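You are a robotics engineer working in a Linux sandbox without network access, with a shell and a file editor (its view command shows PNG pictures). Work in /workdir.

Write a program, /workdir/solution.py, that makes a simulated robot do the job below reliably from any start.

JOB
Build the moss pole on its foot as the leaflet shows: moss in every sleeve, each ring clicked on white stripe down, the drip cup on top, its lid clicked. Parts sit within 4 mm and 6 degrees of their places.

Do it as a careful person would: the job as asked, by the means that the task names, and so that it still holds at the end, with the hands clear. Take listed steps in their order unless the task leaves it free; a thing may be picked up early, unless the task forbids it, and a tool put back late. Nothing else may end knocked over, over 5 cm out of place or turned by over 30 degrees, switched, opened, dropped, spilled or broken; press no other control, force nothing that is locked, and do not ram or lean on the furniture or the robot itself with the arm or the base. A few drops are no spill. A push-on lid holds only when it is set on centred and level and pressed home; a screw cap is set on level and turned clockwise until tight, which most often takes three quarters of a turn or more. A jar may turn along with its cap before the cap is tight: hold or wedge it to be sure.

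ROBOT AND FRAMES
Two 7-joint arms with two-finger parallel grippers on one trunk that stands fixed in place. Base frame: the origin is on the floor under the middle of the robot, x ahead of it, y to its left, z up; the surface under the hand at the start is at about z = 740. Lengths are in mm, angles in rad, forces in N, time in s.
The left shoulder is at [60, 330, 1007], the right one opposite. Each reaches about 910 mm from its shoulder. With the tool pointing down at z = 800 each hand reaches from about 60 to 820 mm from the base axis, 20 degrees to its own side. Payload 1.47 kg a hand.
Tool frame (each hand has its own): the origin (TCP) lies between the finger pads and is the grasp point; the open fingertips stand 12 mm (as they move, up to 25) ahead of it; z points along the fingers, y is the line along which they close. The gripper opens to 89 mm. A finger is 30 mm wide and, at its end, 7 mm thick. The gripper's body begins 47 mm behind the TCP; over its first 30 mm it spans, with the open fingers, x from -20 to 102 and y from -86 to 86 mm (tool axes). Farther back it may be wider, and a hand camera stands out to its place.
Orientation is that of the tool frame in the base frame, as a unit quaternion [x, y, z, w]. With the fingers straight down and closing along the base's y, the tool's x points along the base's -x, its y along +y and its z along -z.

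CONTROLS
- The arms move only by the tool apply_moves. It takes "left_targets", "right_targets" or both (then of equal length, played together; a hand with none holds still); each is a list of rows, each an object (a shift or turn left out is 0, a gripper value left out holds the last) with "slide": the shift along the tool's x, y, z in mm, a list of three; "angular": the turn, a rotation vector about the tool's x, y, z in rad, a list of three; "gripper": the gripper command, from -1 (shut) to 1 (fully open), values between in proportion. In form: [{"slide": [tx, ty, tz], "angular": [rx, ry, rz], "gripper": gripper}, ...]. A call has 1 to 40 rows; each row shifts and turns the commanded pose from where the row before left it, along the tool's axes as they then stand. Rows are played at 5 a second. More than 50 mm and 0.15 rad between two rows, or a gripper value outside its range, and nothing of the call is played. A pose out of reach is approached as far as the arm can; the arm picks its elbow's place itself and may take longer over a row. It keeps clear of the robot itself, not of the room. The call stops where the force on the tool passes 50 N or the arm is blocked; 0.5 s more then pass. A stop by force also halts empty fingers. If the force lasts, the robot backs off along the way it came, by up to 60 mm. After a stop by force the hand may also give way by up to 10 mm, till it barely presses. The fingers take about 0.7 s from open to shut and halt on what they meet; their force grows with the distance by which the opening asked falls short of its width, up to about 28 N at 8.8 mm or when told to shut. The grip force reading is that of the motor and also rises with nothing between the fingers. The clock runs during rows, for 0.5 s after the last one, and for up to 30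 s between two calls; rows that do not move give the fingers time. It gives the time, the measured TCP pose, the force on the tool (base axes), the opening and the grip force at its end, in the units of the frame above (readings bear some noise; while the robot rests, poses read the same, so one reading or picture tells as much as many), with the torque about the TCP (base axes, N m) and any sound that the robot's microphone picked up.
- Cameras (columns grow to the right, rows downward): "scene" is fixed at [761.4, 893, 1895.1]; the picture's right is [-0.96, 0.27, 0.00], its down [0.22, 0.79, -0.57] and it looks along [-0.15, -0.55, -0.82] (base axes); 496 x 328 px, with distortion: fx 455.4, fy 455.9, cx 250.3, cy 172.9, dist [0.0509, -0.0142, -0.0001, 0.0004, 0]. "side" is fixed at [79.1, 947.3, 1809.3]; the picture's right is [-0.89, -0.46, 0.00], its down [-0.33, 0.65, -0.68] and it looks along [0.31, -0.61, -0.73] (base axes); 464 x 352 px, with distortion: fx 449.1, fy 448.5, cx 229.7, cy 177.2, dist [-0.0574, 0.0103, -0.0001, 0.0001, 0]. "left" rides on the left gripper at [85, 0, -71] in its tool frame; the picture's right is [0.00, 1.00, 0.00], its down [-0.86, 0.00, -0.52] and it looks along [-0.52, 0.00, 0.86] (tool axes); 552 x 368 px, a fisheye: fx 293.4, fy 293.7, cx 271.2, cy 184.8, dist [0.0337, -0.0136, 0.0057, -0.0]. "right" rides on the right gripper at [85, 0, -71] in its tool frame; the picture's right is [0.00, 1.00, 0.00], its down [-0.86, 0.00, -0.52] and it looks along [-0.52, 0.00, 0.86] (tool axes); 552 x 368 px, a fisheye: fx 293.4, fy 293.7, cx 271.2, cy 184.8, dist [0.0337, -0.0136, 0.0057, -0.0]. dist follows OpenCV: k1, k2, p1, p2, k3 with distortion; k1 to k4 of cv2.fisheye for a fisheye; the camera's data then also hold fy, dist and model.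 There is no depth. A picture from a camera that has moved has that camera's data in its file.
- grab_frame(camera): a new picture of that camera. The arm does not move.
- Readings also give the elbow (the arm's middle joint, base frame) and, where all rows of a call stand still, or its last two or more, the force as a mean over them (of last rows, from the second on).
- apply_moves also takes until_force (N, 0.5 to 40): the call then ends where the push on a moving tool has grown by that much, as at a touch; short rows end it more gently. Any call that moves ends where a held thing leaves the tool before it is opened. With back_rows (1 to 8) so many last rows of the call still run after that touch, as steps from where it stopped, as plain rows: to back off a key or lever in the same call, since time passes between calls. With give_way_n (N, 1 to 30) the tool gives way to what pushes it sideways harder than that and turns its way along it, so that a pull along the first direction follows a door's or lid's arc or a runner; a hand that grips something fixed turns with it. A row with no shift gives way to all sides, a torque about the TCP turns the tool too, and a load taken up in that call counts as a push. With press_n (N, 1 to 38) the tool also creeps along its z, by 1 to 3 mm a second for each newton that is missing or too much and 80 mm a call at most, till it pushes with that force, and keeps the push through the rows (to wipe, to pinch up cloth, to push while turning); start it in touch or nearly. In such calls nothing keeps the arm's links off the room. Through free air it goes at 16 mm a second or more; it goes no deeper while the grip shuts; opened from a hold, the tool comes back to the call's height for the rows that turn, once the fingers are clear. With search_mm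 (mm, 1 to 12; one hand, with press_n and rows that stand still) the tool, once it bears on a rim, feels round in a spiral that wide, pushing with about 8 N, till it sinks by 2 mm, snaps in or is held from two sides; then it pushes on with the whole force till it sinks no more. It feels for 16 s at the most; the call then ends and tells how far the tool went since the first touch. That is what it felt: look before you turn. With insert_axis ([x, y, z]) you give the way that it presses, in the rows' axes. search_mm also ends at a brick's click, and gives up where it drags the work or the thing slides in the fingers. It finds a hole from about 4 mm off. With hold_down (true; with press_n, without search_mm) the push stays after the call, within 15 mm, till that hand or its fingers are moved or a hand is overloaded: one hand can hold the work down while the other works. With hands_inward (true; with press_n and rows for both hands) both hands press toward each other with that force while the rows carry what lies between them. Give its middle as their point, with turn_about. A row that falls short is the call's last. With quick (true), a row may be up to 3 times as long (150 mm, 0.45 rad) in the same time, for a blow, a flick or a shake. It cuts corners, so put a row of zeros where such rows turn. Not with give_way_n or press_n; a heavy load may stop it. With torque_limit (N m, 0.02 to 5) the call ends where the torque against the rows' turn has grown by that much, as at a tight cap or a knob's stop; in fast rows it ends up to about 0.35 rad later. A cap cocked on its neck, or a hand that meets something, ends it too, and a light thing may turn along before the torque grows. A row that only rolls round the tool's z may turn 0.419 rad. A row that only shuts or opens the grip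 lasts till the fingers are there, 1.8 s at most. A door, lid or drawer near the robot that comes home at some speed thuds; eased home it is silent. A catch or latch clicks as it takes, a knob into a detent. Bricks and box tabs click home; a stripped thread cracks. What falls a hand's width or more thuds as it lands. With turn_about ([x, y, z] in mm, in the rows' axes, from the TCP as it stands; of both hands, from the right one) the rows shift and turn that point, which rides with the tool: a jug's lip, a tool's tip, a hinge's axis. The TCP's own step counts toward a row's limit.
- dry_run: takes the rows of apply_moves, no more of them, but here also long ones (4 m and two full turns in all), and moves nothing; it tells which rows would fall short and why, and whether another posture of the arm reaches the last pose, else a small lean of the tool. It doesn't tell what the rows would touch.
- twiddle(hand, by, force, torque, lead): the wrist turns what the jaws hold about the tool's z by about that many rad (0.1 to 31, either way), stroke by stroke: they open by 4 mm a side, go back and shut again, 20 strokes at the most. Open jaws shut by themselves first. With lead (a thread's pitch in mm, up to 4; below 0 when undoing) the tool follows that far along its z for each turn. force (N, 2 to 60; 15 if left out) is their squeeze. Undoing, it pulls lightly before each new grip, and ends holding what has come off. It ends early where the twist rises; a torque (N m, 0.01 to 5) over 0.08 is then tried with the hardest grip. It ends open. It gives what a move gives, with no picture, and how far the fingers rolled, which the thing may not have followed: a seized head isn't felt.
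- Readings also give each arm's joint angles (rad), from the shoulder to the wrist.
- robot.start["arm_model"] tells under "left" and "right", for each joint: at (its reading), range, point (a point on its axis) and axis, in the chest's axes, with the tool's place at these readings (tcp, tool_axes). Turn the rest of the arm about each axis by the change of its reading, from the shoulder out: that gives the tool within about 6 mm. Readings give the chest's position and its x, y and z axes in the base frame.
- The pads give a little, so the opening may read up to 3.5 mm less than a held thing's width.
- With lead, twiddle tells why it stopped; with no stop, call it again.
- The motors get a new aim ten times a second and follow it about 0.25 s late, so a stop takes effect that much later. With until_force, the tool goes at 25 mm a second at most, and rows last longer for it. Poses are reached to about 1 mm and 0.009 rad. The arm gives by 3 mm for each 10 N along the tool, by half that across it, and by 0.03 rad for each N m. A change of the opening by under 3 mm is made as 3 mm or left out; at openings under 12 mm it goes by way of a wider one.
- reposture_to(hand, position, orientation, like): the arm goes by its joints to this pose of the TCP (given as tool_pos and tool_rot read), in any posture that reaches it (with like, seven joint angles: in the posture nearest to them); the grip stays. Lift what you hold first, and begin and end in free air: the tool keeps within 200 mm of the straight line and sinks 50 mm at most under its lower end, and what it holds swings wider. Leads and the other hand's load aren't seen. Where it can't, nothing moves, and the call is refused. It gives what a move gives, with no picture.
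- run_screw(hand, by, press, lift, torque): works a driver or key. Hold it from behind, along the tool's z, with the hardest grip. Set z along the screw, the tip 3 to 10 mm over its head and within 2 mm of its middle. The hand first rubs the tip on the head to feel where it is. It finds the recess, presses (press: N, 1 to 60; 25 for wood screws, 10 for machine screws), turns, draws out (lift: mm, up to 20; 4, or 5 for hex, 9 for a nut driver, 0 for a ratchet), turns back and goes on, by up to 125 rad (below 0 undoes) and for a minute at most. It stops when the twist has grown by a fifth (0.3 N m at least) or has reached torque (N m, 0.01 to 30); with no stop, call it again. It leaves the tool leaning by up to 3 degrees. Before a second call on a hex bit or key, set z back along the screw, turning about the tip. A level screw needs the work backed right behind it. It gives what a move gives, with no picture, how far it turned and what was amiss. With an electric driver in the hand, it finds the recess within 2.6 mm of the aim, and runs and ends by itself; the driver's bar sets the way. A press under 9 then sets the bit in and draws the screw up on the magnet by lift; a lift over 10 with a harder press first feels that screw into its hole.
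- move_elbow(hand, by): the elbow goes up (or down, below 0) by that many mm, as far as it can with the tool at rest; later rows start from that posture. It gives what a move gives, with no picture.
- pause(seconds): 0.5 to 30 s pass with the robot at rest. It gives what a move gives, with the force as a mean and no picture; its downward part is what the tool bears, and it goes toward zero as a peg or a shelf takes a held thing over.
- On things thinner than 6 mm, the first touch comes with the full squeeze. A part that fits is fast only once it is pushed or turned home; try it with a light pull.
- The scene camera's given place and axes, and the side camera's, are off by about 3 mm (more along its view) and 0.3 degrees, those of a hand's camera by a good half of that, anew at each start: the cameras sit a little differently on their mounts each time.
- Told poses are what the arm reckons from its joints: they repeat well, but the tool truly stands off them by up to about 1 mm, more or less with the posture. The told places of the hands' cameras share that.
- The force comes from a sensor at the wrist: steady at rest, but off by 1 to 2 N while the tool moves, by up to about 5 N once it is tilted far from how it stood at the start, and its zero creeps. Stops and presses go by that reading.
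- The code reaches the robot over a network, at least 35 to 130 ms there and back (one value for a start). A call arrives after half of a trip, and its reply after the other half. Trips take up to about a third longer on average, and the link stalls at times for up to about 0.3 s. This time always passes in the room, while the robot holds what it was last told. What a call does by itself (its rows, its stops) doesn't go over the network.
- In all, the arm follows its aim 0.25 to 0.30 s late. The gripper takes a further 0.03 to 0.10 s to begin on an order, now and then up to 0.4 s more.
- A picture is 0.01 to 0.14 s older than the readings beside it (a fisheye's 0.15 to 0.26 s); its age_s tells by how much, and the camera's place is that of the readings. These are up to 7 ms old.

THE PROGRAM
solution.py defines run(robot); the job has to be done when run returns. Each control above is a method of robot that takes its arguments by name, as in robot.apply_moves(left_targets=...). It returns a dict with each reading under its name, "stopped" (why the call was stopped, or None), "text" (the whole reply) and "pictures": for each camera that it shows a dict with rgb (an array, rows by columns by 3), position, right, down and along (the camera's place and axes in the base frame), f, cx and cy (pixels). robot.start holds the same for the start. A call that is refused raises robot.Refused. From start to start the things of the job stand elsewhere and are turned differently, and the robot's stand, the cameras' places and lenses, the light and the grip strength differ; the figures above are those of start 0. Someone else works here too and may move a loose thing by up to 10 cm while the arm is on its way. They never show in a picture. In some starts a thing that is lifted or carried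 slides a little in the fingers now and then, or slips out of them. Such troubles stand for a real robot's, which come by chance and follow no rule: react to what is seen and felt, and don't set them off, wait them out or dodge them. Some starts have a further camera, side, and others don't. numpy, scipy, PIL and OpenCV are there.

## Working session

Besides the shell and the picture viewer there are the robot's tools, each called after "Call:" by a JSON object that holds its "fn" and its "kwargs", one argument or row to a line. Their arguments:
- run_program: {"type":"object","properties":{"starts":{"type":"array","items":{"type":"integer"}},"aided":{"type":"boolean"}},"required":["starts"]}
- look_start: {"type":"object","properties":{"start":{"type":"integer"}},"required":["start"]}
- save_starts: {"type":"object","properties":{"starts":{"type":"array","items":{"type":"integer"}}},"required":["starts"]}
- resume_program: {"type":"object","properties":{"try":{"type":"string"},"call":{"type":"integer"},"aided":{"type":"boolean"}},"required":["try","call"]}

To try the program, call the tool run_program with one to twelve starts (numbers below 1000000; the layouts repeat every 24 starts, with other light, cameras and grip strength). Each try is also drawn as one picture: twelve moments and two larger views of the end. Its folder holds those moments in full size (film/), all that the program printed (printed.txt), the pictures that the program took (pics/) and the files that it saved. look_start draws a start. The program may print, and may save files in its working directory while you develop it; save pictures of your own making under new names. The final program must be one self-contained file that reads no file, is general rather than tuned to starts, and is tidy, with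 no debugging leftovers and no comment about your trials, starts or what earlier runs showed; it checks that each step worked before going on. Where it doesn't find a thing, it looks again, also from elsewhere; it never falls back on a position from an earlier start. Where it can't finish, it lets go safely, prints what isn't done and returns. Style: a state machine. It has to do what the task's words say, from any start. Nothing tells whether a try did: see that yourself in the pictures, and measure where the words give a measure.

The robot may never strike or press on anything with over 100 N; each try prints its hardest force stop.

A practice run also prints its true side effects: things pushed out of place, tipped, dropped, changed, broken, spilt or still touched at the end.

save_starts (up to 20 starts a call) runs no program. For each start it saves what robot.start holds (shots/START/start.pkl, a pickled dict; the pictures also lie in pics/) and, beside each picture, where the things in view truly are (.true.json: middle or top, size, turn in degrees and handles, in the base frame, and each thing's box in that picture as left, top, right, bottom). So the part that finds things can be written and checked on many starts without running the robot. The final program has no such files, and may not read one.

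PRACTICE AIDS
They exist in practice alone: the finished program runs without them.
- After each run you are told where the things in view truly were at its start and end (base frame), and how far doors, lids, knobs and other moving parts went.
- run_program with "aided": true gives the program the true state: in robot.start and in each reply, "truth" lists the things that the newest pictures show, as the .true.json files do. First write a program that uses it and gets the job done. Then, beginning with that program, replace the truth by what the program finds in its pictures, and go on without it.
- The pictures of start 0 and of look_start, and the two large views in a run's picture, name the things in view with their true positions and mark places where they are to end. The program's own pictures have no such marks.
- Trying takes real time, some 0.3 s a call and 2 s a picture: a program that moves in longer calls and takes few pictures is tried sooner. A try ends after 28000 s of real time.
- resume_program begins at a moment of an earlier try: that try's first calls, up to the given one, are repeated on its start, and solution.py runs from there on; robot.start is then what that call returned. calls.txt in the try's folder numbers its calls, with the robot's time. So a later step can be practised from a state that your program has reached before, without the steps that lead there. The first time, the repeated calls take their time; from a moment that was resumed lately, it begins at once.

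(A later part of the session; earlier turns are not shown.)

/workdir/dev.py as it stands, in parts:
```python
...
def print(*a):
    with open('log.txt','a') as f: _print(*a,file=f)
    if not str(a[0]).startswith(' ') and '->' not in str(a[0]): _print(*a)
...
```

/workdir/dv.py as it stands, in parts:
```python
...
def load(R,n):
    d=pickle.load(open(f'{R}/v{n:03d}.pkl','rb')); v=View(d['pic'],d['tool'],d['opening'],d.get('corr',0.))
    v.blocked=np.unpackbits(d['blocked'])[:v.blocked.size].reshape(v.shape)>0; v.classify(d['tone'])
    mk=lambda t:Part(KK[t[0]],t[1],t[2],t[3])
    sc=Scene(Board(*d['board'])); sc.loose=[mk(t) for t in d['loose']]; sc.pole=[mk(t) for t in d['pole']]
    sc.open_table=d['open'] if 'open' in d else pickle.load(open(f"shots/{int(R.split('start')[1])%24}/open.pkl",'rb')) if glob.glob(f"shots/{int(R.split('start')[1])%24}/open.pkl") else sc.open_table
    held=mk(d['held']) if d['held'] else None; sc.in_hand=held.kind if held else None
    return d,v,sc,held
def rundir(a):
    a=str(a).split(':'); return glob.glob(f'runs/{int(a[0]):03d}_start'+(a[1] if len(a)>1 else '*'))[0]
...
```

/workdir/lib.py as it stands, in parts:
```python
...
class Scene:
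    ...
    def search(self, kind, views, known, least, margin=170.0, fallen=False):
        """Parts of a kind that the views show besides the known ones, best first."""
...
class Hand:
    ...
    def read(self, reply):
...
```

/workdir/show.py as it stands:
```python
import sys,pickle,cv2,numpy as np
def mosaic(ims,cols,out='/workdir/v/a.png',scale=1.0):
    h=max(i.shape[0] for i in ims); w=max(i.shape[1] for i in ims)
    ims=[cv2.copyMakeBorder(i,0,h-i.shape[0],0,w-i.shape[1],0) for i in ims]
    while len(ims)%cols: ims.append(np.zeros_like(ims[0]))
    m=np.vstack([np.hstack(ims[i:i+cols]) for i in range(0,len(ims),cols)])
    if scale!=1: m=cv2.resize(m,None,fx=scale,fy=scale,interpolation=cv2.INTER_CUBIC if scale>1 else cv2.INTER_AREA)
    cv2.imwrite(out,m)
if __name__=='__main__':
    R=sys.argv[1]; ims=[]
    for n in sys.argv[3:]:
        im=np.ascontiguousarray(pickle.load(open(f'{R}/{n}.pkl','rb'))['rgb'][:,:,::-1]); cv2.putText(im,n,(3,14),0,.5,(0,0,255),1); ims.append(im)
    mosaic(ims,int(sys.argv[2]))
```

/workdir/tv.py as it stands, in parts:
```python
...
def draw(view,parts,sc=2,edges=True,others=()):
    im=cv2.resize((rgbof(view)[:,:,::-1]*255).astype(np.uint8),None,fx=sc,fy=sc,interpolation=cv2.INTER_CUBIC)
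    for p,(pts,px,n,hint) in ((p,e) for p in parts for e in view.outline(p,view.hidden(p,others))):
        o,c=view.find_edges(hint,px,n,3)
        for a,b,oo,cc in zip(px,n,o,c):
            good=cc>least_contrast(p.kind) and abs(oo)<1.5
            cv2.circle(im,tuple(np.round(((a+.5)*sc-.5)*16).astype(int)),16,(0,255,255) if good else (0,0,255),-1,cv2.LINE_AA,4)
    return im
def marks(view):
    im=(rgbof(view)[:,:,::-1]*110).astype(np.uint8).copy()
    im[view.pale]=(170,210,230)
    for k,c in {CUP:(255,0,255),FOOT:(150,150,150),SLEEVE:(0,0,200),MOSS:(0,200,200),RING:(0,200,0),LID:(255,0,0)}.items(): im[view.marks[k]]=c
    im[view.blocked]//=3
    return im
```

Call:
{"fn": "run_program", "kwargs": {
  "starts": [25,32,33,34,35,36,37,38],
  "aided": true
}}

```text
start 25: the program ran to its end; ended at 415 s after 253 calls; force stops 0; side effects: none; picture: runs/021_start25/film.png
truly, at the start (base frame, mm): cast pole foot middle [488.0, -59.0, 763.0], turned 143.0 degrees; black mesh sleeve middle [572.0, 356.0, 791.0], turned 150.0 degrees; pressed moss core middle [526.0, 178.0, 788.0], turned -165.0 degrees; black mesh sleeve middle [583.0, 77.0, 791.0], turned 130.0 degrees; pressed moss core middle [484.0, 99.0, 788.0], turned 19.0 degrees; black mesh sleeve middle [448.0, 196.0, 791.0], turned -14.0 degrees; pressed moss core middle [343.0, 43.0, 788.0], turned 37.0 degrees; white drip cup middle [550.0, -277.0, 774.0], turned -147.0 degrees; green joining ring middle [332.0, -142.0, 763.0], turned -41.0 degrees; green joining ring middle [321.0, -35.0, 763.0], turned 166.0 degrees; green joining ring middle [385.0, -296.0, 763.0], turned -165.0 degrees; blue drip lid middle [529.0, -393.0, 762.0], turned -133.0 degrees; moss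 pole kit board middle [480.0, -61.0, 744.0], turned -91.0 degrees
truly, at the end (base frame, mm): cast pole foot middle [488.0, -59.0, 763.0], turned 143.0 degrees; black mesh sleeve middle [488.0, -59.0, 979.0], turned 77.0 degrees; pressed moss core middle [488.0, -59.0, 979.0], turned 129.0 degrees; black mesh sleeve middle [488.0, -59.0, 803.0], turned 99.0 degrees; pressed moss core middle [488.0, -59.0, 803.0], turned 9.0 degrees; black mesh sleeve middle [488.0, -58.0, 891.0], turned -75.0 degrees; pressed moss core middle [488.0, -59.0, 891.0], turned 37.0 degrees; white drip cup middle [487.0, -60.0, 1050.0], turned -131.0 degrees; green joining ring middle [488.0, -59.0, 851.0], turned -26.0 degrees; green joining ring middle [488.0, -58.0, 939.0], turned 166.0 degrees; green joining ring middle [488.0, -59.0, 1027.0], turned -103.0 degrees; blue drip lid middle [487.0, -60.0, 1082.0], turned -101.0 degrees
Step 8: the moss is not where it was seen.
The moss pole is built.

start 32: the program ran to its end; ended at 383 s after 245 calls; force stops 0; side effects: none; picture: runs/021_start32/film.png
truly, at the start (base frame, mm): cast pole foot middle [490.0, 14.0, 763.0], turned 6.0 degrees; black mesh sleeve middle [523.0, 179.0, 791.0], turned 84.0 degrees; pressed moss core middle [370.0, 250.0, 788.0], turned 110.0 degrees; black mesh sleeve middle [347.0, 405.0, 791.0], turned 25.0 degrees; pressed moss core middle [623.0, 219.0, 788.0], turned 109.0 degrees; black mesh sleeve middle [461.0, 367.0, 791.0], turned 102.0 degrees; pressed moss core middle [326.0, 137.0, 788.0], turned 134.0 degrees; white drip cup middle [630.0, -123.0, 774.0], turned 117.0 degrees; green joining ring middle [432.0, -156.0, 763.0], turned -176.0 degrees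; green joining ring middle [308.0, -219.0, 761.0], turned 142.0 degrees; green joining ring middle [328.0, -74.0, 763.0], turned 110.0 degrees; blue drip lid middle [563.0, -290.0, 762.0], turned -94.0 degrees; moss pole kit board middle [480.0, -10.0, 744.0], turned -90.0 degrees
truly, at the end (base frame, mm): cast pole foot middle [490.0, 14.0, 763.0], turned 6.0 degrees; black mesh sleeve middle [491.0, 14.0, 803.0], turned 71.0 degrees; pressed moss core middle [490.0, 13.0, 979.0], turned 96.0 degrees; black mesh sleeve middle [490.0, 14.0, 979.0], turned -64.0 degrees; pressed moss core middle [490.0, 15.0, 891.0], turned 99.0 degrees; black mesh sleeve middle [490.0, 14.0, 891.0], turned 58.0 degrees; pressed moss core middle [490.0, 15.0, 803.0], turned 116.0 degrees; white drip cup middle [491.0, 14.0, 1050.0], turned 145.0 degrees; green joining ring middle [491.0, 14.0, 851.0], turned -161.0 degrees; green joining ring middle [490.0, 14.0, 939.0], turned -138.0 degrees; green joining ring middle [490.0, 14.0, 1027.0], turned 99.0 degrees; blue drip lid middle [491.0, 14.0, 1082.0], turned -50.0 degrees
The moss pole is built.

start 33: the program ran to its end; ended at 413 s after 259 calls; force stops 0; side effects: none; picture: runs/021_start33/film.png
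truly, at the start (base frame, mm): cast pole foot middle [291.0, -20.0, 763.0], turned 116.0 degrees; black mesh sleeve middle [522.0, 199.0, 791.0], turned 176.0 degrees; pressed moss core middle [503.0, 83.0, 788.0], turned -34.0 degrees; black mesh sleeve middle [494.0, -160.0, 791.0], turned 142.0 degrees; pressed moss core middle [383.0, 99.0, 788.0], turned -169.0 degrees; black mesh sleeve middle [389.0, 238.0, 791.0], turned 28.0 degrees; pressed moss core middle [431.0, 357.0, 760.0], turned 2.0 degrees; white drip cup middle [484.0, -67.0, 774.0], turned 33.0 degrees; green joining ring middle [277.0, -187.0, 763.0], turned -19.0 degrees; green joining ring middle [349.0, -313.0, 763.0], turned 172.0 degrees; green joining ring middle [277.0, -493.0, 763.0], turned 39.0 degrees; blue drip lid middle [462.0, -396.0, 762.0], turned -63.0 degrees; moss pole kit board middle [380.0, -110.0, 744.0], turned -90.0 degrees; moss pole leaflet middle [742.0, -200.0, 873.0], turned -93.0 degrees
truly, at the end (base frame, mm): cast pole foot middle [291.0, -20.0, 763.0], turned 116.0 degrees; black mesh sleeve middle [291.0, -20.0, 891.0], turned 179.0 degrees; pressed moss core middle [292.0, -20.0, 891.0], turned -23.0 degrees; black mesh sleeve middle [291.0, -19.0, 803.0], turned 159.0 degrees; pressed moss core middle [292.0, -20.0, 803.0], turned -177.0 degrees; black mesh sleeve middle [291.0, -20.0, 979.0], turned 12.0 degrees; pressed moss core middle [292.0, -21.0, 979.0], turned -54.0 degrees; white drip cup middle [291.0, -20.0, 1050.0], turned 78.0 degrees; green joining ring middle [291.0, -19.0, 851.0], turned 41.0 degrees; green joining ring middle [291.0, -20.0, 939.0], turned -112.0 degrees; green joining ring middle [291.0, -20.0, 1027.0], turned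 172.0 degrees; blue drip lid middle [291.0, -20.0, 1082.0], turned -3.0 degrees
The moss pole is built.

start 34: the program ran to its end; ended at 418 s after 251 calls; force stops 0; side effects: none; picture: runs/021_start34/film.png
truly, at the start (base frame, mm): cast pole foot middle [415.0, 40.0, 763.0], turned -90.0 degrees; black mesh sleeve middle [342.0, -71.0, 791.0], turned 65.0 degrees; pressed moss core middle [346.0, 235.0, 788.0], turned -128.0 degrees; black mesh sleeve middle [317.0, 448.0, 791.0], turned -88.0 degrees; pressed moss core middle [461.0, 204.0, 788.0], turned -154.0 degrees; black mesh sleeve middle [415.0, 372.0, 791.0], turned -57.0 degrees; pressed moss core middle [278.0, 104.0, 788.0], turned -53.0 degrees; white drip cup middle [355.0, -184.0, 774.0], turned -79.0 degrees; green joining ring middle [221.0, 13.0, 763.0], turned 20.0 degrees; green joining ring middle [511.0, -133.0, 763.0], turned -107.0 degrees; green joining ring middle [211.0, -198.0, 762.0], turned -106.0 degrees; blue drip lid middle [398.0, -277.0, 762.0], turned -44.0 degrees; moss pole kit board middle [380.0, 40.0, 744.0], turned -90.0 degrees; moss pole leaflet middle [680.0, -35.0, 873.0], turned -92.0 degrees
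truly, at the end (base frame, mm): cast pole foot middle [415.0, 40.0, 763.0], turned -90.0 degrees; black mesh sleeve middle [416.0, 40.0, 803.0], turned 47.0 degrees; pressed moss core middle [416.0, 39.0, 891.0], turned -172.0 degrees; black mesh sleeve middle [414.0, 40.0, 979.0], turned -176.0 degrees; pressed moss core middle [415.0, 41.0, 803.0], turned -178.0 degrees; black mesh sleeve middle [415.0, 40.0, 891.0], turned -143.0 degrees; pressed moss core middle [415.0, 40.0, 979.0], turned -56.0 degrees; white drip cup middle [414.0, 40.0, 1050.0], turned -49.0 degrees; green joining ring middle [414.0, 40.0, 1027.0], turned 37.0 degrees; green joining ring middle [416.0, 40.0, 851.0], turned -69.0 degrees; green joining ring middle [415.0, 40.0, 939.0], turned -86.0 degrees; blue drip lid middle [414.0, 40.0, 1082.0], turned 15.0 degrees
Step 1: the sleeve is not where it was seen.
The moss pole is built.

start 35: the program ran to its end; ended at 418 s after 248 calls; force stops 0; side effects: none; picture: runs/021_start35/film.png
truly, at the start (base frame, mm): cast pole foot middle [377.0, 20.0, 763.0], turned 59.0 degrees; black mesh sleeve middle [271.0, 414.0, 791.0], turned -88.0 degrees; pressed moss core middle [490.0, 322.0, 788.0], turned 103.0 degrees; black mesh sleeve middle [383.0, 444.0, 791.0], turned -107.0 degrees; pressed moss core middle [236.0, 129.0, 788.0], turned 54.0 degrees; black mesh sleeve middle [411.0, 373.0, 791.0], turned -176.0 degrees; pressed moss core middle [254.0, 263.0, 788.0], turned 115.0 degrees; white drip cup middle [233.0, -119.0, 774.0], turned -117.0 degrees; green joining ring middle [222.0, 6.0, 763.0], turned -61.0 degrees; green joining ring middle [489.0, -171.0, 763.0], turned -15.0 degrees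; green joining ring middle [266.0, -374.0, 763.0], turned -2.0 degrees; blue drip lid middle [475.0, -260.0, 762.0], turned -123.0 degrees; moss pole kit board middle [386.0, 29.0, 744.0], turned -89.0 degrees; moss pole leaflet middle [751.0, -83.0, 873.0], turned -109.0 degrees
truly, at the end (base frame, mm): cast pole foot middle [377.0, 20.0, 763.0], turned 59.0 degrees; black mesh sleeve middle [377.0, 20.0, 979.0], turned -28.0 degrees; pressed moss core middle [377.0, 20.0, 891.0], turned 59.0 degrees; black mesh sleeve middle [377.0, 20.0, 891.0], turned 146.0 degrees; pressed moss core middle [377.0, 21.0, 803.0], turned 24.0 degrees; black mesh sleeve middle [377.0, 20.0, 803.0], turned 91.0 degrees; pressed moss core middle [378.0, 20.0, 979.0], turned 67.0 degrees; white drip cup middle [378.0, 20.0, 1050.0], turned -78.0 degrees; green joining ring middle [377.0, 20.0, 939.0], turned -47.0 degrees; green joining ring middle [377.0, 20.0, 851.0], turned -4.0 degrees; green joining ring middle [378.0, 20.0, 1027.0], turned 57.0 degrees; blue drip lid middle [378.0, 20.0, 1082.0], turned -78.0 degrees
The moss pole is built.

start 36: the program ran to its end; ended at 426 s after 252 calls; force stops 0; side effects: none; picture: runs/021_start36/film.png
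truly, at the start (base frame, mm): cast pole foot middle [418.0, 39.0, 763.0], turned -89.0 degrees; black mesh sleeve middle [224.0, 57.0, 791.0], turned -69.0 degrees; pressed moss core middle [233.0, 162.0, 788.0], turned -81.0 degrees; black mesh sleeve middle [510.0, 408.0, 791.0], turned -170.0 degrees; pressed moss core middle [277.0, 313.0, 788.0], turned -169.0 degrees; black mesh sleeve middle [416.0, 380.0, 791.0], turned -55.0 degrees; pressed moss core middle [266.0, 387.0, 788.0], turned 33.0 degrees; white drip cup middle [307.0, -145.0, 774.0], turned -42.0 degrees; green joining ring middle [307.0, 153.0, 763.0], turned -78.0 degrees; green joining ring middle [513.0, -101.0, 763.0], turned 45.0 degrees; green joining ring middle [246.0, -383.0, 761.0], turned 176.0 degrees; blue drip lid middle [369.0, -375.0, 762.0], turned 1.0 degrees; moss pole kit board middle [383.0, 39.0, 744.0], turned -89.0 degrees; moss pole leaflet middle [715.0, -79.0, 873.0], turned -104.0 degrees
truly, at the end (base frame, mm): cast pole foot middle [418.0, 39.0, 763.0], turned -89.0 degrees; black mesh sleeve middle [418.0, 39.0, 803.0], turned -38.0 degrees; pressed moss core middle [417.0, 39.0, 803.0], turned -78.0 degrees; black mesh sleeve middle [418.0, 39.0, 891.0], turned 116.0 degrees; pressed moss core middle [419.0, 40.0, 891.0], turned 136.0 degrees; black mesh sleeve middle [419.0, 39.0, 979.0], turned -40.0 degrees; pressed moss core middle [419.0, 40.0, 979.0], turned 78.0 degrees; white drip cup middle [419.0, 39.0, 1050.0], turned 2.0 degrees; green joining ring middle [418.0, 39.0, 851.0], turned -92.0 degrees; green joining ring middle [418.0, 39.0, 939.0], turned 77.0 degrees; green joining ring middle [419.0, 39.0, 1027.0], turned 161.0 degrees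; blue drip lid middle [419.0, 39.0, 1082.0], turned 120.0 degrees
Step 5: the moss is not where it was seen.
The moss pole is built.

start 37: the program ran to its end; ended at 394 s after 247 calls; force stops 0; side effects: none; picture: runs/021_start37/film.png
truly, at the start (base frame, mm): cast pole foot middle [415.0, -179.0, 763.0], turned -92.0 degrees; black mesh sleeve middle [261.0, 91.0, 791.0], turned -176.0 degrees; pressed moss core middle [516.0, -201.0, 788.0], turned 79.0 degrees; black mesh sleeve middle [465.0, 88.0, 791.0], turned -75.0 degrees; pressed moss core middle [371.0, 41.0, 788.0], turned -42.0 degrees; black mesh sleeve middle [386.0, 155.0, 791.0], turned 178.0 degrees; pressed moss core middle [526.0, 195.0, 788.0], turned -69.0 degrees; white drip cup middle [421.0, -294.0, 774.0], turned 93.0 degrees; green joining ring middle [219.0, -426.0, 763.0], turned 120.0 degrees; green joining ring middle [269.0, -107.0, 763.0], turned 2.0 degrees; green joining ring middle [505.0, -380.0, 763.0], turned -58.0 degrees; blue drip lid middle [458.0, -487.0, 762.0], turned -12.0 degrees; moss pole kit board middle [380.0, -178.0, 744.0], turned -92.0 degrees; moss pole leaflet middle [671.0, -348.0, 873.0], turned -90.0 degrees
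truly, at the end (base frame, mm): cast pole foot middle [415.0, -179.0, 763.0], turned -92.0 degrees; black mesh sleeve middle [415.0, -180.0, 891.0], turned 122.0 degrees; pressed moss core middle [416.0, -180.0, 803.0], turned 90.0 degrees; black mesh sleeve middle [415.0, -179.0, 803.0], turned -168.0 degrees; pressed moss core middle [415.0, -180.0, 891.0], turned -105.0 degrees; black mesh sleeve middle [415.0, -180.0, 979.0], turned 132.0 degrees; pressed moss core middle [415.0, -180.0, 979.0], turned -170.0 degrees; white drip cup middle [416.0, -180.0, 1050.0], turned 122.0 degrees; green joining ring middle [415.0, -180.0, 1027.0], turned 104.0 degrees; green joining ring middle [415.0, -179.0, 851.0], turned -18.0 degrees; green joining ring middle [415.0, -180.0, 939.0], turned -45.0 degrees; blue drip lid middle [416.0, -180.0, 1082.0], turned 3.0 degrees
The moss pole is built.

start 38: the program ran to its end; ended at 457 s after 273 calls; force stops 0; side effects: none; picture: runs/021_start38/film.png
truly, at the start (base frame, mm): cast pole foot middle [323.0, -69.0, 763.0], turned 32.0 degrees; black mesh sleeve middle [377.0, 424.0, 764.0], turned -179.0 degrees; pressed moss core middle [279.0, 315.0, 788.0], turned -44.0 degrees; black mesh sleeve middle [224.0, 235.0, 791.0], turned -157.0 degrees; pressed moss core middle [508.0, 152.0, 788.0], turned 38.0 degrees; black mesh sleeve middle [323.0, 193.0, 791.0], turned -120.0 degrees; pressed moss core middle [226.0, 121.0, 788.0], turned -84.0 degrees; white drip cup middle [308.0, -463.0, 774.0], turned -179.0 degrees; green joining ring middle [249.0, -208.0, 763.0], turned 140.0 degrees; green joining ring middle [493.0, -233.0, 763.0], turned 179.0 degrees; green joining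 ring middle [213.0, -386.0, 762.0], turned -50.0 degrees; blue drip lid middle [398.0, -373.0, 762.0], turned -68.0 degrees; moss pole kit board middle [380.0, -60.0, 744.0], turned -90.0 degrees; moss pole leaflet middle [689.0, -263.0, 873.0], turned -87.0 degrees
truly, at the end (base frame, mm): cast pole foot middle [323.0, -69.0, 763.0], turned 32.0 degrees; black mesh sleeve middle [324.0, -69.0, 979.0], turned 180.0 degrees; pressed moss core middle [325.0, -69.0, 979.0], turned -118.0 degrees; black mesh sleeve middle [324.0, -69.0, 891.0], turned 159.0 degrees; pressed moss core middle [325.0, -68.0, 891.0], turned -43.0 degrees; black mesh sleeve middle [324.0, -69.0, 803.0], turned -178.0 degrees; pressed moss core middle [323.0, -70.0, 803.0], turned -92.0 degrees; white drip cup middle [325.0, -68.0, 1050.0], turned -74.0 degrees; green joining ring middle [324.0, -69.0, 850.0], turned 171.0 degrees; green joining ring middle [324.0, -69.0, 938.0], turned -166.0 degrees; green joining ring middle [324.0, -69.0, 1026.0], turned -77.0 degrees; blue drip lid middle [325.0, -68.0, 1082.0], turned -22.0 degrees
Step 8: the fingers met something on their way down.
The moss pole is built.
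```

```bash
cd /workdir && grep -B4 -A4 "fingers met" runs/021_start38/log.txt | cut -c1-200; python - <<'EOF'
import pickle,re
L=open('/workdir/runs/021_start38/log.txt').read()
n=int(re.search(r'v(\d+) approach->APPROACH',L)[1])
for k in (n,n+1):
    d=pickle.load(open(f'/workdir/runs/021_start38/v{k:03d}.pkl','rb')); print(k,d['tool'][:3,3].round(),[(t['centre'],t['tilt']) for t in d['truth'] if 'moss core' in t['name']])
EOF
```

```text
 294.0 v35 seat->CHECK cpu0.0  at[324.7, -72.0, 1014.5] snapped=False
 297.4 v36 check->CHOOSE cpu0.1 sleeve[324.9, -71.7, 978.7]/0 q0.82
 306.0 v36 choose->APPROACH cpu1.7 right moss[275.7, 319.0, 788.5]/0 relay=False cost13.1 z[0.0, 0.0, -1.0] q[0.8, 1.1, 1.1, 0.9, -0.9, 1.5, 0.8]
      !311.5 right at [278.4, 314.0, 843.6] F[-0.2, 0.0, -0.2] w65.6  the arm was blocked (forearm on something outside) []
Step 8: the fingers met something on their way down.
 313.8 v37 approach->APPROACH cpu0.1 moss[276.0, 312.0, 788.5]/0
 318.7 v38 approach->GRASP cpu0.1 moss[276.1, 312.1, 788.5]/0
 322.9 v39 grasp->CARRY cpu0.1 moss[276.0, 312.1, 788.4]/1 q0.95 held[-0.9, 0.0, 80.7] tilt1.1 w40.4 c-3.7
 325.8 v39 carry->AIM cpu0.1 
37 [275. 319. 889.] [([279.0, 315.0, 788.0], 0), ([325.0, -68.0, 891.0], 0), ([323.0, -70.0, 803.0], 0)]
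38 [276. 312. 890.] [([279.0, 315.0, 788.0], 0), ([325.0, -68.0, 891.0], 0), ([323.0, -70.0, 803.0], 0)]
```

Call:
{"fn": "run_program", "kwargs": {
  "starts": [39,40,41,42,43,44,45,46,47],
  "aided": true
}}

```text
start 39: the program ran to its end; ended at 393 s after 247 calls; force stops 0; side effects: none; picture: runs/022_start39/film.png
truly, at the start (base frame, mm): cast pole foot middle [515.0, -10.0, 763.0], turned -90.0 degrees; black mesh sleeve middle [330.0, 264.0, 791.0], turned 120.0 degrees; pressed moss core middle [386.0, -50.0, 788.0], turned -54.0 degrees; black mesh sleeve middle [340.0, 187.0, 791.0], turned 161.0 degrees; pressed moss core middle [572.0, 404.0, 788.0], turned -77.0 degrees; black mesh sleeve middle [438.0, 301.0, 791.0], turned -110.0 degrees; pressed moss core middle [536.0, 146.0, 788.0], turned -74.0 degrees; white drip cup middle [384.0, 41.0, 774.0], turned 48.0 degrees; green joining ring middle [516.0, -128.0, 763.0], turned -52.0 degrees; green joining ring middle [355.0, -148.0, 763.0], turned -118.0 degrees; green joining ring middle [332.0, -246.0, 763.0], turned 107.0 degrees; blue drip lid middle [576.0, -299.0, 762.0], turned 169.0 degrees; moss pole kit board middle [480.0, -10.0, 744.0], turned -90.0 degrees
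truly, at the end (base frame, mm): cast pole foot middle [515.0, -10.0, 763.0], turned -90.0 degrees; black mesh sleeve middle [515.0, -10.0, 891.0], turned 91.0 degrees; pressed moss core middle [516.0, -10.0, 891.0], turned 6.0 degrees; black mesh sleeve middle [515.0, -10.0, 803.0], turned 129.0 degrees; pressed moss core middle [517.0, -11.0, 979.0], turned -170.0 degrees; black mesh sleeve middle [516.0, -11.0, 979.0], turned -95.0 degrees; pressed moss core middle [516.0, -10.0, 803.0], turned -95.0 degrees; white drip cup middle [516.0, -11.0, 1050.0], turned 4.0 degrees; green joining ring middle [515.0, -10.0, 851.0], turned -64.0 degrees; green joining ring middle [515.0, -10.0, 939.0], turned -118.0 degrees; green joining ring middle [516.0, -11.0, 1027.0], turned 166.0 degrees; blue drip lid middle [516.0, -11.0, 1082.0], turned -147.0 degrees
The moss pole is built.

start 40: the program ran to its end; ended at 435 s after 274 calls; force stops 0; side effects: none; picture: runs/022_start40/film.png
truly, at the start (base frame, mm): cast pole foot middle [434.0, -201.0, 763.0], turned 81.0 degrees; black mesh sleeve middle [569.0, 89.0, 791.0], turned 81.0 degrees; pressed moss core middle [291.0, 48.0, 788.0], turned 36.0 degrees; black mesh sleeve middle [416.0, -1.0, 791.0], turned 162.0 degrees; pressed moss core middle [288.0, 295.0, 788.0], turned -47.0 degrees; black mesh sleeve middle [492.0, 194.0, 791.0], turned -104.0 degrees; pressed moss core middle [490.0, 45.0, 788.0], turned -122.0 degrees; white drip cup middle [306.0, -150.0, 774.0], turned 10.0 degrees; green joining ring middle [318.0, -60.0, 763.0], turned 26.0 degrees; green joining ring middle [310.0, -378.0, 763.0], turned 171.0 degrees; green joining ring middle [349.0, -478.0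, 763.0], turned -135.0 degrees; blue drip lid middle [555.0, -408.0, 762.0], turned -116.0 degrees; moss pole kit board middle [430.0, -110.0, 744.0], turned -90.0 degrees
truly, at the end (base frame, mm): cast pole foot middle [434.0, -201.0, 763.0], turned 81.0 degrees; black mesh sleeve middle [434.0, -201.0, 803.0], turned 20.0 degrees; pressed moss core middle [435.0, -202.0, 891.0], turned -14.0 degrees; black mesh sleeve middle [435.0, -202.0, 891.0], turned 98.0 degrees; pressed moss core middle [435.0, -202.0, 979.0], turned -65.0 degrees; black mesh sleeve middle [435.0, -202.0, 979.0], turned -164.0 degrees; pressed moss core middle [434.0, -200.0, 803.0], turned -166.0 degrees; white drip cup middle [434.0, -202.0, 1050.0], turned -23.0 degrees; green joining ring middle [434.0, -201.0, 851.0], turned 33.0 degrees; green joining ring middle [435.0, -202.0, 1027.0], turned 160.0 degrees; green joining ring middle [435.0, -202.0, 939.0], turned -75.0 degrees; blue drip lid middle [434.0, -202.0, 1082.0], turned -136.0 degrees
Step 4: the sleeve has slipped out of the fingers.
The moss pole is built.

start 41: the program ran to its end; ended at 481 s after 292 calls; force stops 0; side effects: none; picture: runs/022_start41/film.png
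truly, at the start (base frame, mm): cast pole foot middle [451.0, 32.0, 763.0], turned -169.0 degrees; black mesh sleeve middle [572.0, -45.0, 791.0], turned 123.0 degrees; pressed moss core middle [316.0, 107.0, 788.0], turned 102.0 degrees; black mesh sleeve middle [557.0, 300.0, 791.0], turned -175.0 degrees; pressed moss core middle [382.0, 272.0, 788.0], turned -177.0 degrees; black mesh sleeve middle [459.0, 337.0, 791.0], turned 99.0 degrees; pressed moss core middle [307.0, 265.0, 788.0], turned -150.0 degrees; white drip cup middle [314.0, -165.0, 774.0], turned -55.0 degrees; green joining ring middle [314.0, -56.0, 763.0], turned -146.0 degrees; green joining ring middle [262.0, -300.0, 762.0], turned -120.0 degrees; green joining ring middle [350.0, -361.0, 763.0], turned -74.0 degrees; blue drip lid middle [529.0, -325.0, 762.0], turned -154.0 degrees; moss pole kit board middle [430.0, 40.0, 744.0], turned -90.0 degrees
truly, at the end (base frame, mm): cast pole foot middle [451.0, 32.0, 763.0], turned -169.0 degrees; black mesh sleeve middle [452.0, 32.0, 803.0], turned 142.0 degrees; pressed moss core middle [451.0, 33.0, 803.0], turned 97.0 degrees; black mesh sleeve middle [451.0, 32.0, 891.0], turned 125.0 degrees; pressed moss core middle [451.0, 32.0, 891.0], turned 138.0 degrees; black mesh sleeve middle [451.0, 32.0, 979.0], turned 20.0 degrees; pressed moss core middle [450.0, 33.0, 979.0], turned -158.0 degrees; white drip cup middle [451.0, 32.0, 1050.0], turned -12.0 degrees; green joining ring middle [452.0, 32.0, 851.0], turned -126.0 degrees; green joining ring middle [451.0, 32.0, 939.0], turned -35.0 degrees; green joining ring middle [451.0, 32.0, 1027.0], turned 28.0 degrees; blue drip lid middle [451.0, 32.0, 1082.0], turned -109.0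 degrees
Step 3: the ring is not between the fingers.
Step 3: the ring is not where it was seen.
The moss pole is built.

start 42: the program ran to its end; ended at 585 s after 229 calls; force stops 0; side effects: none; picture: runs/022_start42/film.png
truly, at the start (base frame, mm): cast pole foot middle [513.0, -178.0, 763.0], turned -76.0 degrees; black mesh sleeve middle [549.0, -31.0, 791.0], turned -154.0 degrees; pressed moss core middle [610.0, 179.0, 788.0], turned 13.0 degrees; black mesh sleeve middle [352.0, 300.0, 791.0], turned 11.0 degrees; pressed moss core middle [584.0, 265.0, 788.0], turned -141.0 degrees; black mesh sleeve middle [476.0, 193.0, 791.0], turned -125.0 degrees; pressed moss core middle [336.0, 217.0, 788.0], turned 73.0 degrees; white drip cup middle [305.0, -359.0, 770.0], turned 99.0 degrees; green joining ring middle [552.0, -357.0, 763.0], turned -80.0 degrees; green joining ring middle [354.0, -101.0, 763.0], turned 47.0 degrees; green joining ring middle [349.0, -474.0, 763.0], turned -66.0 degrees; blue drip lid middle [552.0, -476.0, 762.0], turned 28.0 degrees; moss pole kit board middle [475.0, -112.0, 744.0], turned -89.0 degrees
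truly, at the end (base frame, mm): cast pole foot middle [513.0, -177.0, 763.0], turned -76.0 degrees; black mesh sleeve middle [513.0, -178.0, 803.0], turned 179.0 degrees; pressed moss core middle [514.0, -177.0, 803.0], turned -48.0 degrees; black mesh sleeve middle [352.0, 300.0, 791.0], turned 11.0 degrees; pressed moss core middle [584.0, 265.0, 788.0], turned -141.0 degrees; black mesh sleeve middle [476.0, 193.0, 791.0], turned -125.0 degrees; pressed moss core middle [452.0, -28.0, 788.0], turned -77.0 degrees; white drip cup middle [304.0, -359.0, 770.0], turned 99.0 degrees; green joining ring middle [552.0, -357.0, 763.0], turned -80.0 degrees; green joining ring middle [354.0, -101.0, 763.0], turned 47.0 degrees; green joining ring middle [349.0, -474.0, 763.0], turned -66.0 degrees; blue drip lid middle [552.0, -476.0, 762.0], turned 28.0 degrees
Step 2: the moss is not seen in its place.
Step 2: the moss did not find its seat.
Step 2: the moss did not find its seat.
Step 2: the moss did not find its seat.
Step 2: the moss did not find its seat.
Step 2: the moss did not find its seat.
Step 2: the part or the pole has shifted.
Step 2: the moss cannot go on the pole as it is held.
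Step 2: the moss did not find its seat.
Step 2: the moss did not find its seat.
Step 2: the moss did not find its seat.
Step 2: the moss did not find its seat.
Step 2: the moss did not find its seat.
Step 2: the moss did not find its seat.
Not done, because the moss did not find its seat. Still to go on the pole: moss, ring, sleeve, moss, ring, sleeve, moss, ring, cup, lid.

start 43: the program ran to its end; ended at 464 s after 282 calls; force stops 0; side effects: none; picture: runs/022_start43/film.png
truly, at the start (base frame, mm): cast pole foot middle [454.0, 45.0, 763.0], turned -149.0 degrees; black mesh sleeve middle [587.0, 205.0, 791.0], turned 72.0 degrees; pressed moss core middle [375.0, 352.0, 788.0], turned -59.0 degrees; black mesh sleeve middle [514.0, 471.0, 764.0], turned -180.0 degrees; pressed moss core middle [396.0, 251.0, 788.0], turned 11.0 degrees; black mesh sleeve middle [523.0, 301.0, 791.0], turned 132.0 degrees; pressed moss core middle [434.0, 458.0, 760.0], turned -2.0 degrees; white drip cup middle [615.0, -171.0, 774.0], turned -89.0 degrees; green joining ring middle [598.0, 102.0, 763.0], turned -152.0 degrees; green joining ring middle [473.0, -184.0, 763.0], turned -48.0 degrees; green joining ring middle [365.0, -334.0, 761.0], turned -32.0 degrees; blue drip lid middle [573.0, -390.0, 762.0], turned -111.0 degrees; moss pole kit board middle [532.0, -17.0, 744.0], turned -89.0 degrees
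truly, at the end (base frame, mm): cast pole foot middle [455.0, 45.0, 763.0], turned -149.0 degrees; black mesh sleeve middle [455.0, 45.0, 803.0], turned 53.0 degrees; pressed moss core middle [454.0, 46.0, 891.0], turned -43.0 degrees; black mesh sleeve middle [455.0, 45.0, 979.0], turned 109.0 degrees; pressed moss core middle [455.0, 44.0, 803.0], turned -34.0 degrees; black mesh sleeve middle [455.0, 45.0, 891.0], turned 73.0 degrees; pressed moss core middle [455.0, 44.0, 979.0], turned 31.0 degrees; white drip cup middle [456.0, 45.0, 1050.0], turned -42.0 degrees; green joining ring middle [455.0, 45.0, 851.0], turned -167.0 degrees; green joining ring middle [455.0, 45.0, 939.0], turned -33.0 degrees; green joining ring middle [455.0, 45.0, 1027.0], turned 43.0 degrees; blue drip lid middle [456.0, 45.0, 1082.0], turned -15.0 degrees
The moss pole is built.

start 44: the program ran to its end; ended at 413 s after 253 calls; force stops 0; side effects: none; picture: runs/022_start44/film.png
truly, at the start (base frame, mm): cast pole foot middle [415.0, -113.0, 763.0], turned -88.0 degrees; black mesh sleeve middle [223.0, 87.0, 791.0], turned -71.0 degrees; pressed moss core middle [419.0, 41.0, 788.0], turned -2.0 degrees; black mesh sleeve middle [519.0, 141.0, 791.0], turned 128.0 degrees; pressed moss core middle [489.0, 51.0, 788.0], turned -140.0 degrees; black mesh sleeve middle [403.0, 154.0, 791.0], turned -169.0 degrees; pressed moss core middle [357.0, 82.0, 788.0], turned 101.0 degrees; white drip cup middle [328.0, -455.0, 774.0], turned 81.0 degrees; green joining ring middle [278.0, -77.0, 763.0], turned -125.0 degrees; green joining ring middle [237.0, -248.0, 763.0], turned 87.0 degrees; green joining ring middle [235.0, -429.0, 763.0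], turned -58.0 degrees; blue drip lid middle [507.0, -381.0, 762.0], turned -23.0 degrees; moss pole kit board middle [380.0, -114.0, 744.0], turned -88.0 degrees; moss pole leaflet middle [757.0, -215.0, 873.0], turned -109.0 degrees
truly, at the end (base frame, mm): cast pole foot middle [415.0, -113.0, 763.0], turned -88.0 degrees; black mesh sleeve middle [414.0, -113.0, 979.0], turned -85.0 degrees; pressed moss core middle [415.0, -114.0, 891.0], turned -6.0 degrees; black mesh sleeve middle [415.0, -113.0, 803.0], turned 84.0 degrees; pressed moss core middle [415.0, -112.0, 803.0], turned -156.0 degrees; black mesh sleeve middle [415.0, -113.0, 891.0], turned -168.0 degrees; pressed moss core middle [413.0, -112.0, 979.0], turned 90.0 degrees; white drip cup middle [414.0, -113.0, 1050.0], turned 171.0 degrees; green joining ring middle [415.0, -113.0, 939.0], turned -123.0 degrees; green joining ring middle [415.0, -113.0, 851.0], turned 103.0 degrees; green joining ring middle [414.0, -113.0, 1027.0], turned -87.0 degrees; blue drip lid middle [414.0, -113.0, 1082.0], turned -8.0 degrees
Step 5: the moss is not where it was seen.
The moss pole is built.

start 45: the program ran to its end; ended at 400 s after 247 calls; force stops 0; side effects: none; picture: runs/022_start45/film.png
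truly, at the start (base frame, mm): cast pole foot middle [380.0, -70.0, 763.0], turned -66.0 degrees; black mesh sleeve middle [274.0, 345.0, 791.0], turned -127.0 degrees; pressed moss core middle [310.0, 52.0, 788.0], turned 57.0 degrees; black mesh sleeve middle [476.0, 351.0, 791.0], turned 33.0 degrees; pressed moss core middle [467.0, 227.0, 788.0], turned -147.0 degrees; black mesh sleeve middle [380.0, 289.0, 791.0], turned -37.0 degrees; pressed moss core middle [232.0, 104.0, 788.0], turned -103.0 degrees; white drip cup middle [505.0, -88.0, 774.0], turned 83.0 degrees; green joining ring middle [218.0, -157.0, 761.0], turned 44.0 degrees; green joining ring middle [327.0, -372.0, 763.0], turned 20.0 degrees; green joining ring middle [246.0, -459.0, 763.0], turned -111.0 degrees; blue drip lid middle [475.0, -371.0, 762.0], turned 104.0 degrees; moss pole kit board middle [388.0, -65.0, 744.0], turned -89.0 degrees; moss pole leaflet middle [720.0, -252.0, 873.0], turned -83.0 degrees
truly, at the end (base frame, mm): cast pole foot middle [380.0, -71.0, 763.0], turned -66.0 degrees; black mesh sleeve middle [380.0, -70.0, 979.0], turned 144.0 degrees; pressed moss core middle [380.0, -71.0, 803.0], turned 44.0 degrees; black mesh sleeve middle [380.0, -70.0, 803.0], turned -27.0 degrees; pressed moss core middle [381.0, -70.0, 979.0], turned 143.0 degrees; black mesh sleeve middle [381.0, -70.0, 891.0], turned -8.0 degrees; pressed moss core middle [382.0, -70.0, 891.0], turned -129.0 degrees; white drip cup middle [380.0, -69.0, 1050.0], turned 99.0 degrees; green joining ring middle [380.0, -70.0, 851.0], turned 88.0 degrees; green joining ring middle [381.0, -70.0, 939.0], turned 110.0 degrees; green joining ring middle [380.0, -70.0, 1027.0], turned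 10.0 degrees; blue drip lid middle [380.0, -69.0, 1082.0], turned 165.0 degrees
The moss pole is built.

start 46: the program ran to its end; ended at 89 s after 35 calls; force stops 0; side effects: none; picture: runs/022_start46/film.png
truly, at the start (base frame, mm): cast pole foot middle [488.0, 59.0, 763.0], turned 24.0 degrees; black mesh sleeve middle [615.0, 319.0, 791.0], turned -73.0 degrees; pressed moss core middle [333.0, -29.0, 788.0], turned -151.0 degrees; black mesh sleeve middle [617.0, 405.0, 791.0], turned -53.0 degrees; pressed moss core middle [363.0, 97.0, 788.0], turned -50.0 degrees; black mesh sleeve middle [495.0, 423.0, 791.0], turned -128.0 degrees; pressed moss core middle [352.0, 405.0, 788.0], turned 169.0 degrees; white drip cup middle [611.0, -87.0, 774.0], turned 52.0 degrees; green joining ring middle [359.0, -157.0, 763.0], turned -3.0 degrees; green joining ring middle [320.0, -336.0, 762.0], turned 67.0 degrees; green joining ring middle [417.0, -259.0, 763.0], turned 13.0 degrees; blue drip lid middle [551.0, -284.0, 762.0], turned -156.0 degrees; moss pole kit board middle [487.0, 49.0, 744.0], turned -90.0 degrees
truly, at the end (base frame, mm): cast pole foot middle [488.0, 59.0, 763.0], turned 24.0 degrees; black mesh sleeve middle [615.0, 319.0, 791.0], turned -73.0 degrees; pressed moss core middle [333.0, -29.0, 788.0], turned -151.0 degrees; black mesh sleeve middle [617.0, 405.0, 791.0], turned -53.0 degrees; pressed moss core middle [363.0, 97.0, 788.0], turned -50.0 degrees; black mesh sleeve middle [495.0, 423.0, 791.0], turned -128.0 degrees; pressed moss core middle [352.0, 405.0, 788.0], turned 169.0 degrees; white drip cup middle [611.0, -87.0, 774.0], turned 52.0 degrees; green joining ring middle [359.0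, -157.0, 763.0], turned -3.0 degrees; green joining ring middle [320.0, -336.0, 762.0], turned 67.0 degrees; green joining ring middle [417.0, -259.0, 763.0], turned 13.0 degrees; blue drip lid middle [551.0, -284.0, 762.0], turned -156.0 degrees
Step 0: the foot is not to be seen.
Not done, because the foot is not to be seen. Still to go on the pole: sleeve, moss, ring, sleeve, moss, ring, sleeve, moss, ring, cup, lid.

start 47: the program ran to its end; ended at 424 s after 271 calls; force stops 0; side effects: none; picture: runs/022_start47/film.png
truly, at the start (base frame, mm): cast pole foot middle [380.0, -25.0, 763.0], turned -145.0 degrees; black mesh sleeve middle [415.0, 401.0, 791.0], turned -161.0 degrees; pressed moss core middle [260.0, 132.0, 788.0], turned 172.0 degrees; black mesh sleeve middle [397.0, 131.0, 791.0], turned 134.0 degrees; pressed moss core middle [224.0, 301.0, 788.0], turned -38.0 degrees; black mesh sleeve middle [437.0, 294.0, 791.0], turned -69.0 degrees; pressed moss core middle [430.0, 209.0, 788.0], turned -41.0 degrees; white drip cup middle [518.0, -2.0, 774.0], turned 156.0 degrees; green joining ring middle [301.0, -320.0, 763.0], turned -76.0 degrees; green joining ring middle [505.0, -176.0, 763.0], turned 110.0 degrees; green joining ring middle [284.0, -429.0, 763.0], turned 86.0 degrees; blue drip lid middle [371.0, -416.0, 762.0], turned 87.0 degrees; moss pole kit board middle [380.0, -10.0, 744.0], turned -90.0 degrees; moss pole leaflet middle [755.0, -152.0, 873.0], turned -72.0 degrees
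truly, at the end (base frame, mm): cast pole foot middle [380.0, -25.0, 763.0], turned -145.0 degrees; black mesh sleeve middle [380.0, -25.0, 979.0], turned 89.0 degrees; pressed moss core middle [380.0, -25.0, 803.0], turned 152.0 degrees; black mesh sleeve middle [380.0, -25.0, 803.0], turned -153.0 degrees; pressed moss core middle [381.0, -24.0, 979.0], turned -24.0 degrees; black mesh sleeve middle [380.0, -25.0, 891.0], turned -41.0 degrees; pressed moss core middle [381.0, -25.0, 891.0], turned -95.0 degrees; white drip cup middle [381.0, -25.0, 1050.0], turned 156.0 degrees; green joining ring middle [380.0, -25.0, 939.0], turned -31.0 degrees; green joining ring middle [380.0, -25.0, 851.0], turned 124.0 degrees; green joining ring middle [380.0, -25.0, 1027.0], turned -176.0 degrees; blue drip lid middle [381.0, -25.0, 1082.0], turned -168.0 degrees
Step 9: the part or the pole has shifted.
Step 9: the ring cannot go on the pole as it is held.
Step 9: the spot is not free.
The moss pole is built.
```

```bash
cd /workdir && cat > t_x.py <<'EOF'
from dv import *
ims=[]
for a,n in (('22:42',12),('22:46',1),('22:46',2)):
    d,v,sc,held=load(rundir(a),n); print(d['state'],d['hand'],d['tone'].round(2))
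    ims+= [draw(v,[],sc=1,others=[]),marks(v)]
mosaic(ims,2)
EOF
OMP_NUM_THREADS=1 python t_x.py; grep -n "def marks" -A14 tv.py
```

```text
check left [ 0.12 -0.21 -0.81]
survey right [-0. -0. -0.]
survey left [ 0.17 -0.23 -0.64]
33:def marks(view):
34-    im=(rgbof(view)[:,:,::-1]*110).astype(np.uint8).copy()
35-    im[view.pale]=(170,210,230)
36-    for k,c in {CUP:(255,0,255),FOOT:(150,150,150),SLEEVE:(0,0,200),MOSS:(0,200,200),RING:(0,200,0),LID:(255,0,0)}.items(): im[view.marks[k]]=c
37-    im[view.blocked]//=3
38-    return im
```

View /workdir/v/a.png

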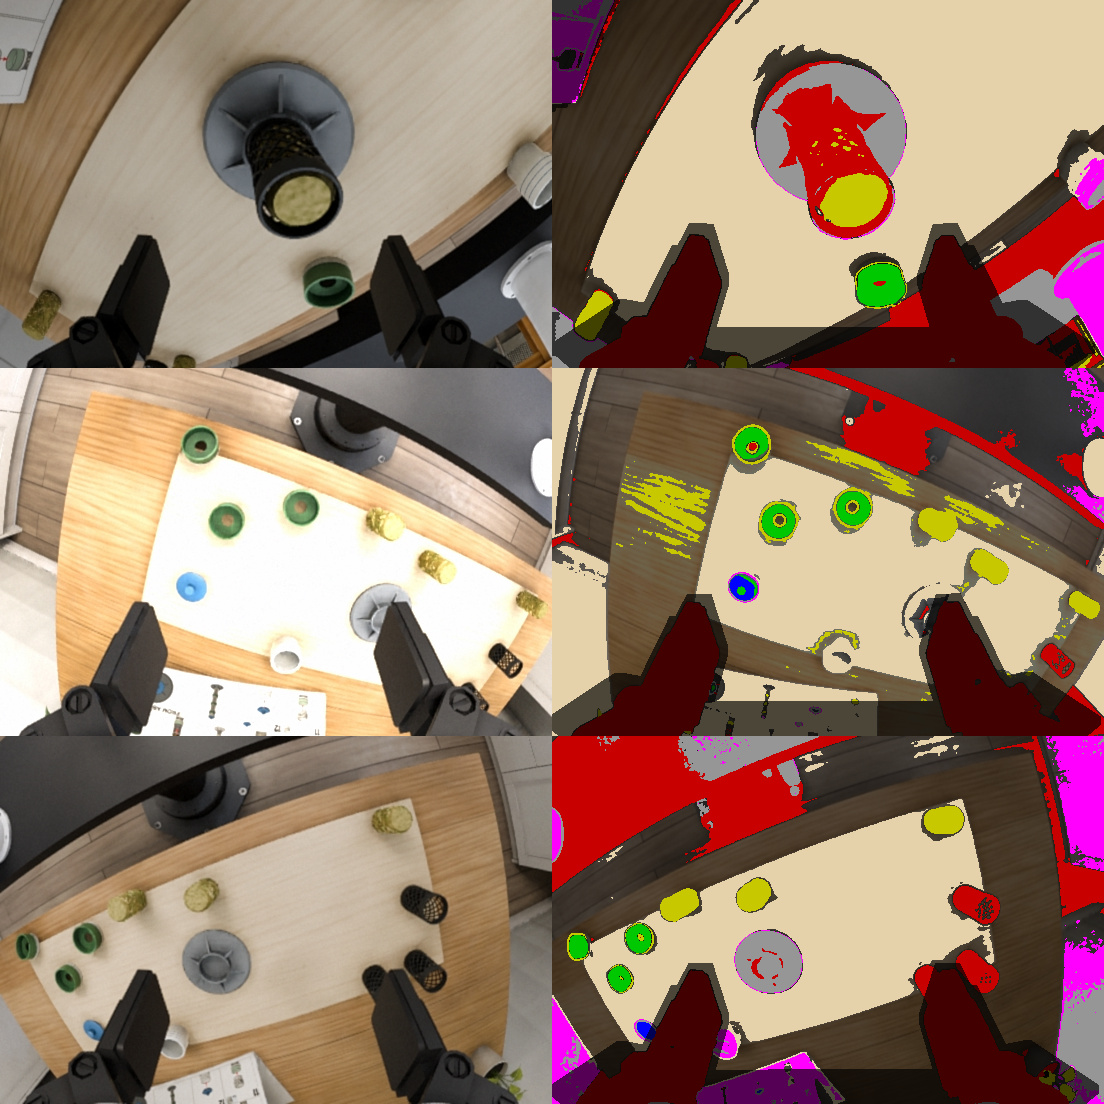

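Call:
{"fn": "save_starts", "kwargs": {
  "starts": [46,48,49,50,51,52,53,54,55,56,57,58,59,60,61,62,63,64,65,66]
}}

```text
shots/46: start.pkl, pics/000_scene.true.json, pics/000_right.true.json, pics/000_left.true.json, pics/000_side.true.json
shots/48: start.pkl, pics/000_scene.true.json, pics/000_right.true.json, pics/000_left.true.json, pics/000_side.true.json
shots/49: start.pkl, pics/000_scene.true.json, pics/000_right.true.json, pics/000_left.true.json, pics/000_side.true.json
shots/50: start.pkl, pics/000_scene.true.json, pics/000_right.true.json, pics/000_left.true.json, pics/000_side.true.json
shots/51: start.pkl, pics/000_scene.true.json, pics/000_right.true.json, pics/000_left.true.json, pics/000_side.true.json
shots/52: start.pkl, pics/000_scene.true.json, pics/000_right.true.json, pics/000_left.true.json, pics/000_side.true.json
shots/53: start.pkl, pics/000_scene.true.json, pics/000_right.true.json, pics/000_left.true.json, pics/000_side.true.json
shots/54: start.pkl, pics/000_scene.true.json, pics/000_right.true.json, pics/000_left.true.json, pics/000_side.true.json
shots/55: start.pkl, pics/000_scene.true.json, pics/000_right.true.json, pics/000_left.true.json, pics/000_side.true.json
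shots/56: start.pkl, pics/000_scene.true.json, pics/000_right.true.json, pics/000_left.true.json, pics/000_side.true.json
shots/57: start.pkl, pics/000_scene.true.json, pics/000_right.true.json, pics/000_left.true.json, pics/000_side.true.json
shots/58: start.pkl, pics/000_scene.true.json, pics/000_right.true.json, pics/000_left.true.json, pics/000_side.true.json
shots/59: start.pkl, pics/000_scene.true.json, pics/000_right.true.json, pics/000_left.true.json, pics/000_side.true.json
shots/60: start.pkl, pics/000_scene.true.json, pics/000_right.true.json, pics/000_left.true.json, pics/000_side.true.json
shots/61: start.pkl, pics/000_scene.true.json, pics/000_right.true.json, pics/000_left.true.json, pics/000_side.true.json
shots/62: start.pkl, pics/000_scene.true.json, pics/000_right.true.json, pics/000_left.true.json, pics/000_side.true.json
shots/63: start.pkl, pics/000_scene.true.json, pics/000_right.true.json, pics/000_left.true.json, pics/000_side.true.json
shots/64: start.pkl, pics/000_scene.true.json, pics/000_right.true.json, pics/000_left.true.json, pics/000_side.true.json
shots/65: start.pkl, pics/000_scene.true.json, pics/000_right.true.json, pics/000_left.true.json, pics/000_side.true.json
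shots/66: start.pkl, pics/000_scene.true.json, pics/000_right.true.json, pics/000_left.true.json, pics/000_side.true.json
```

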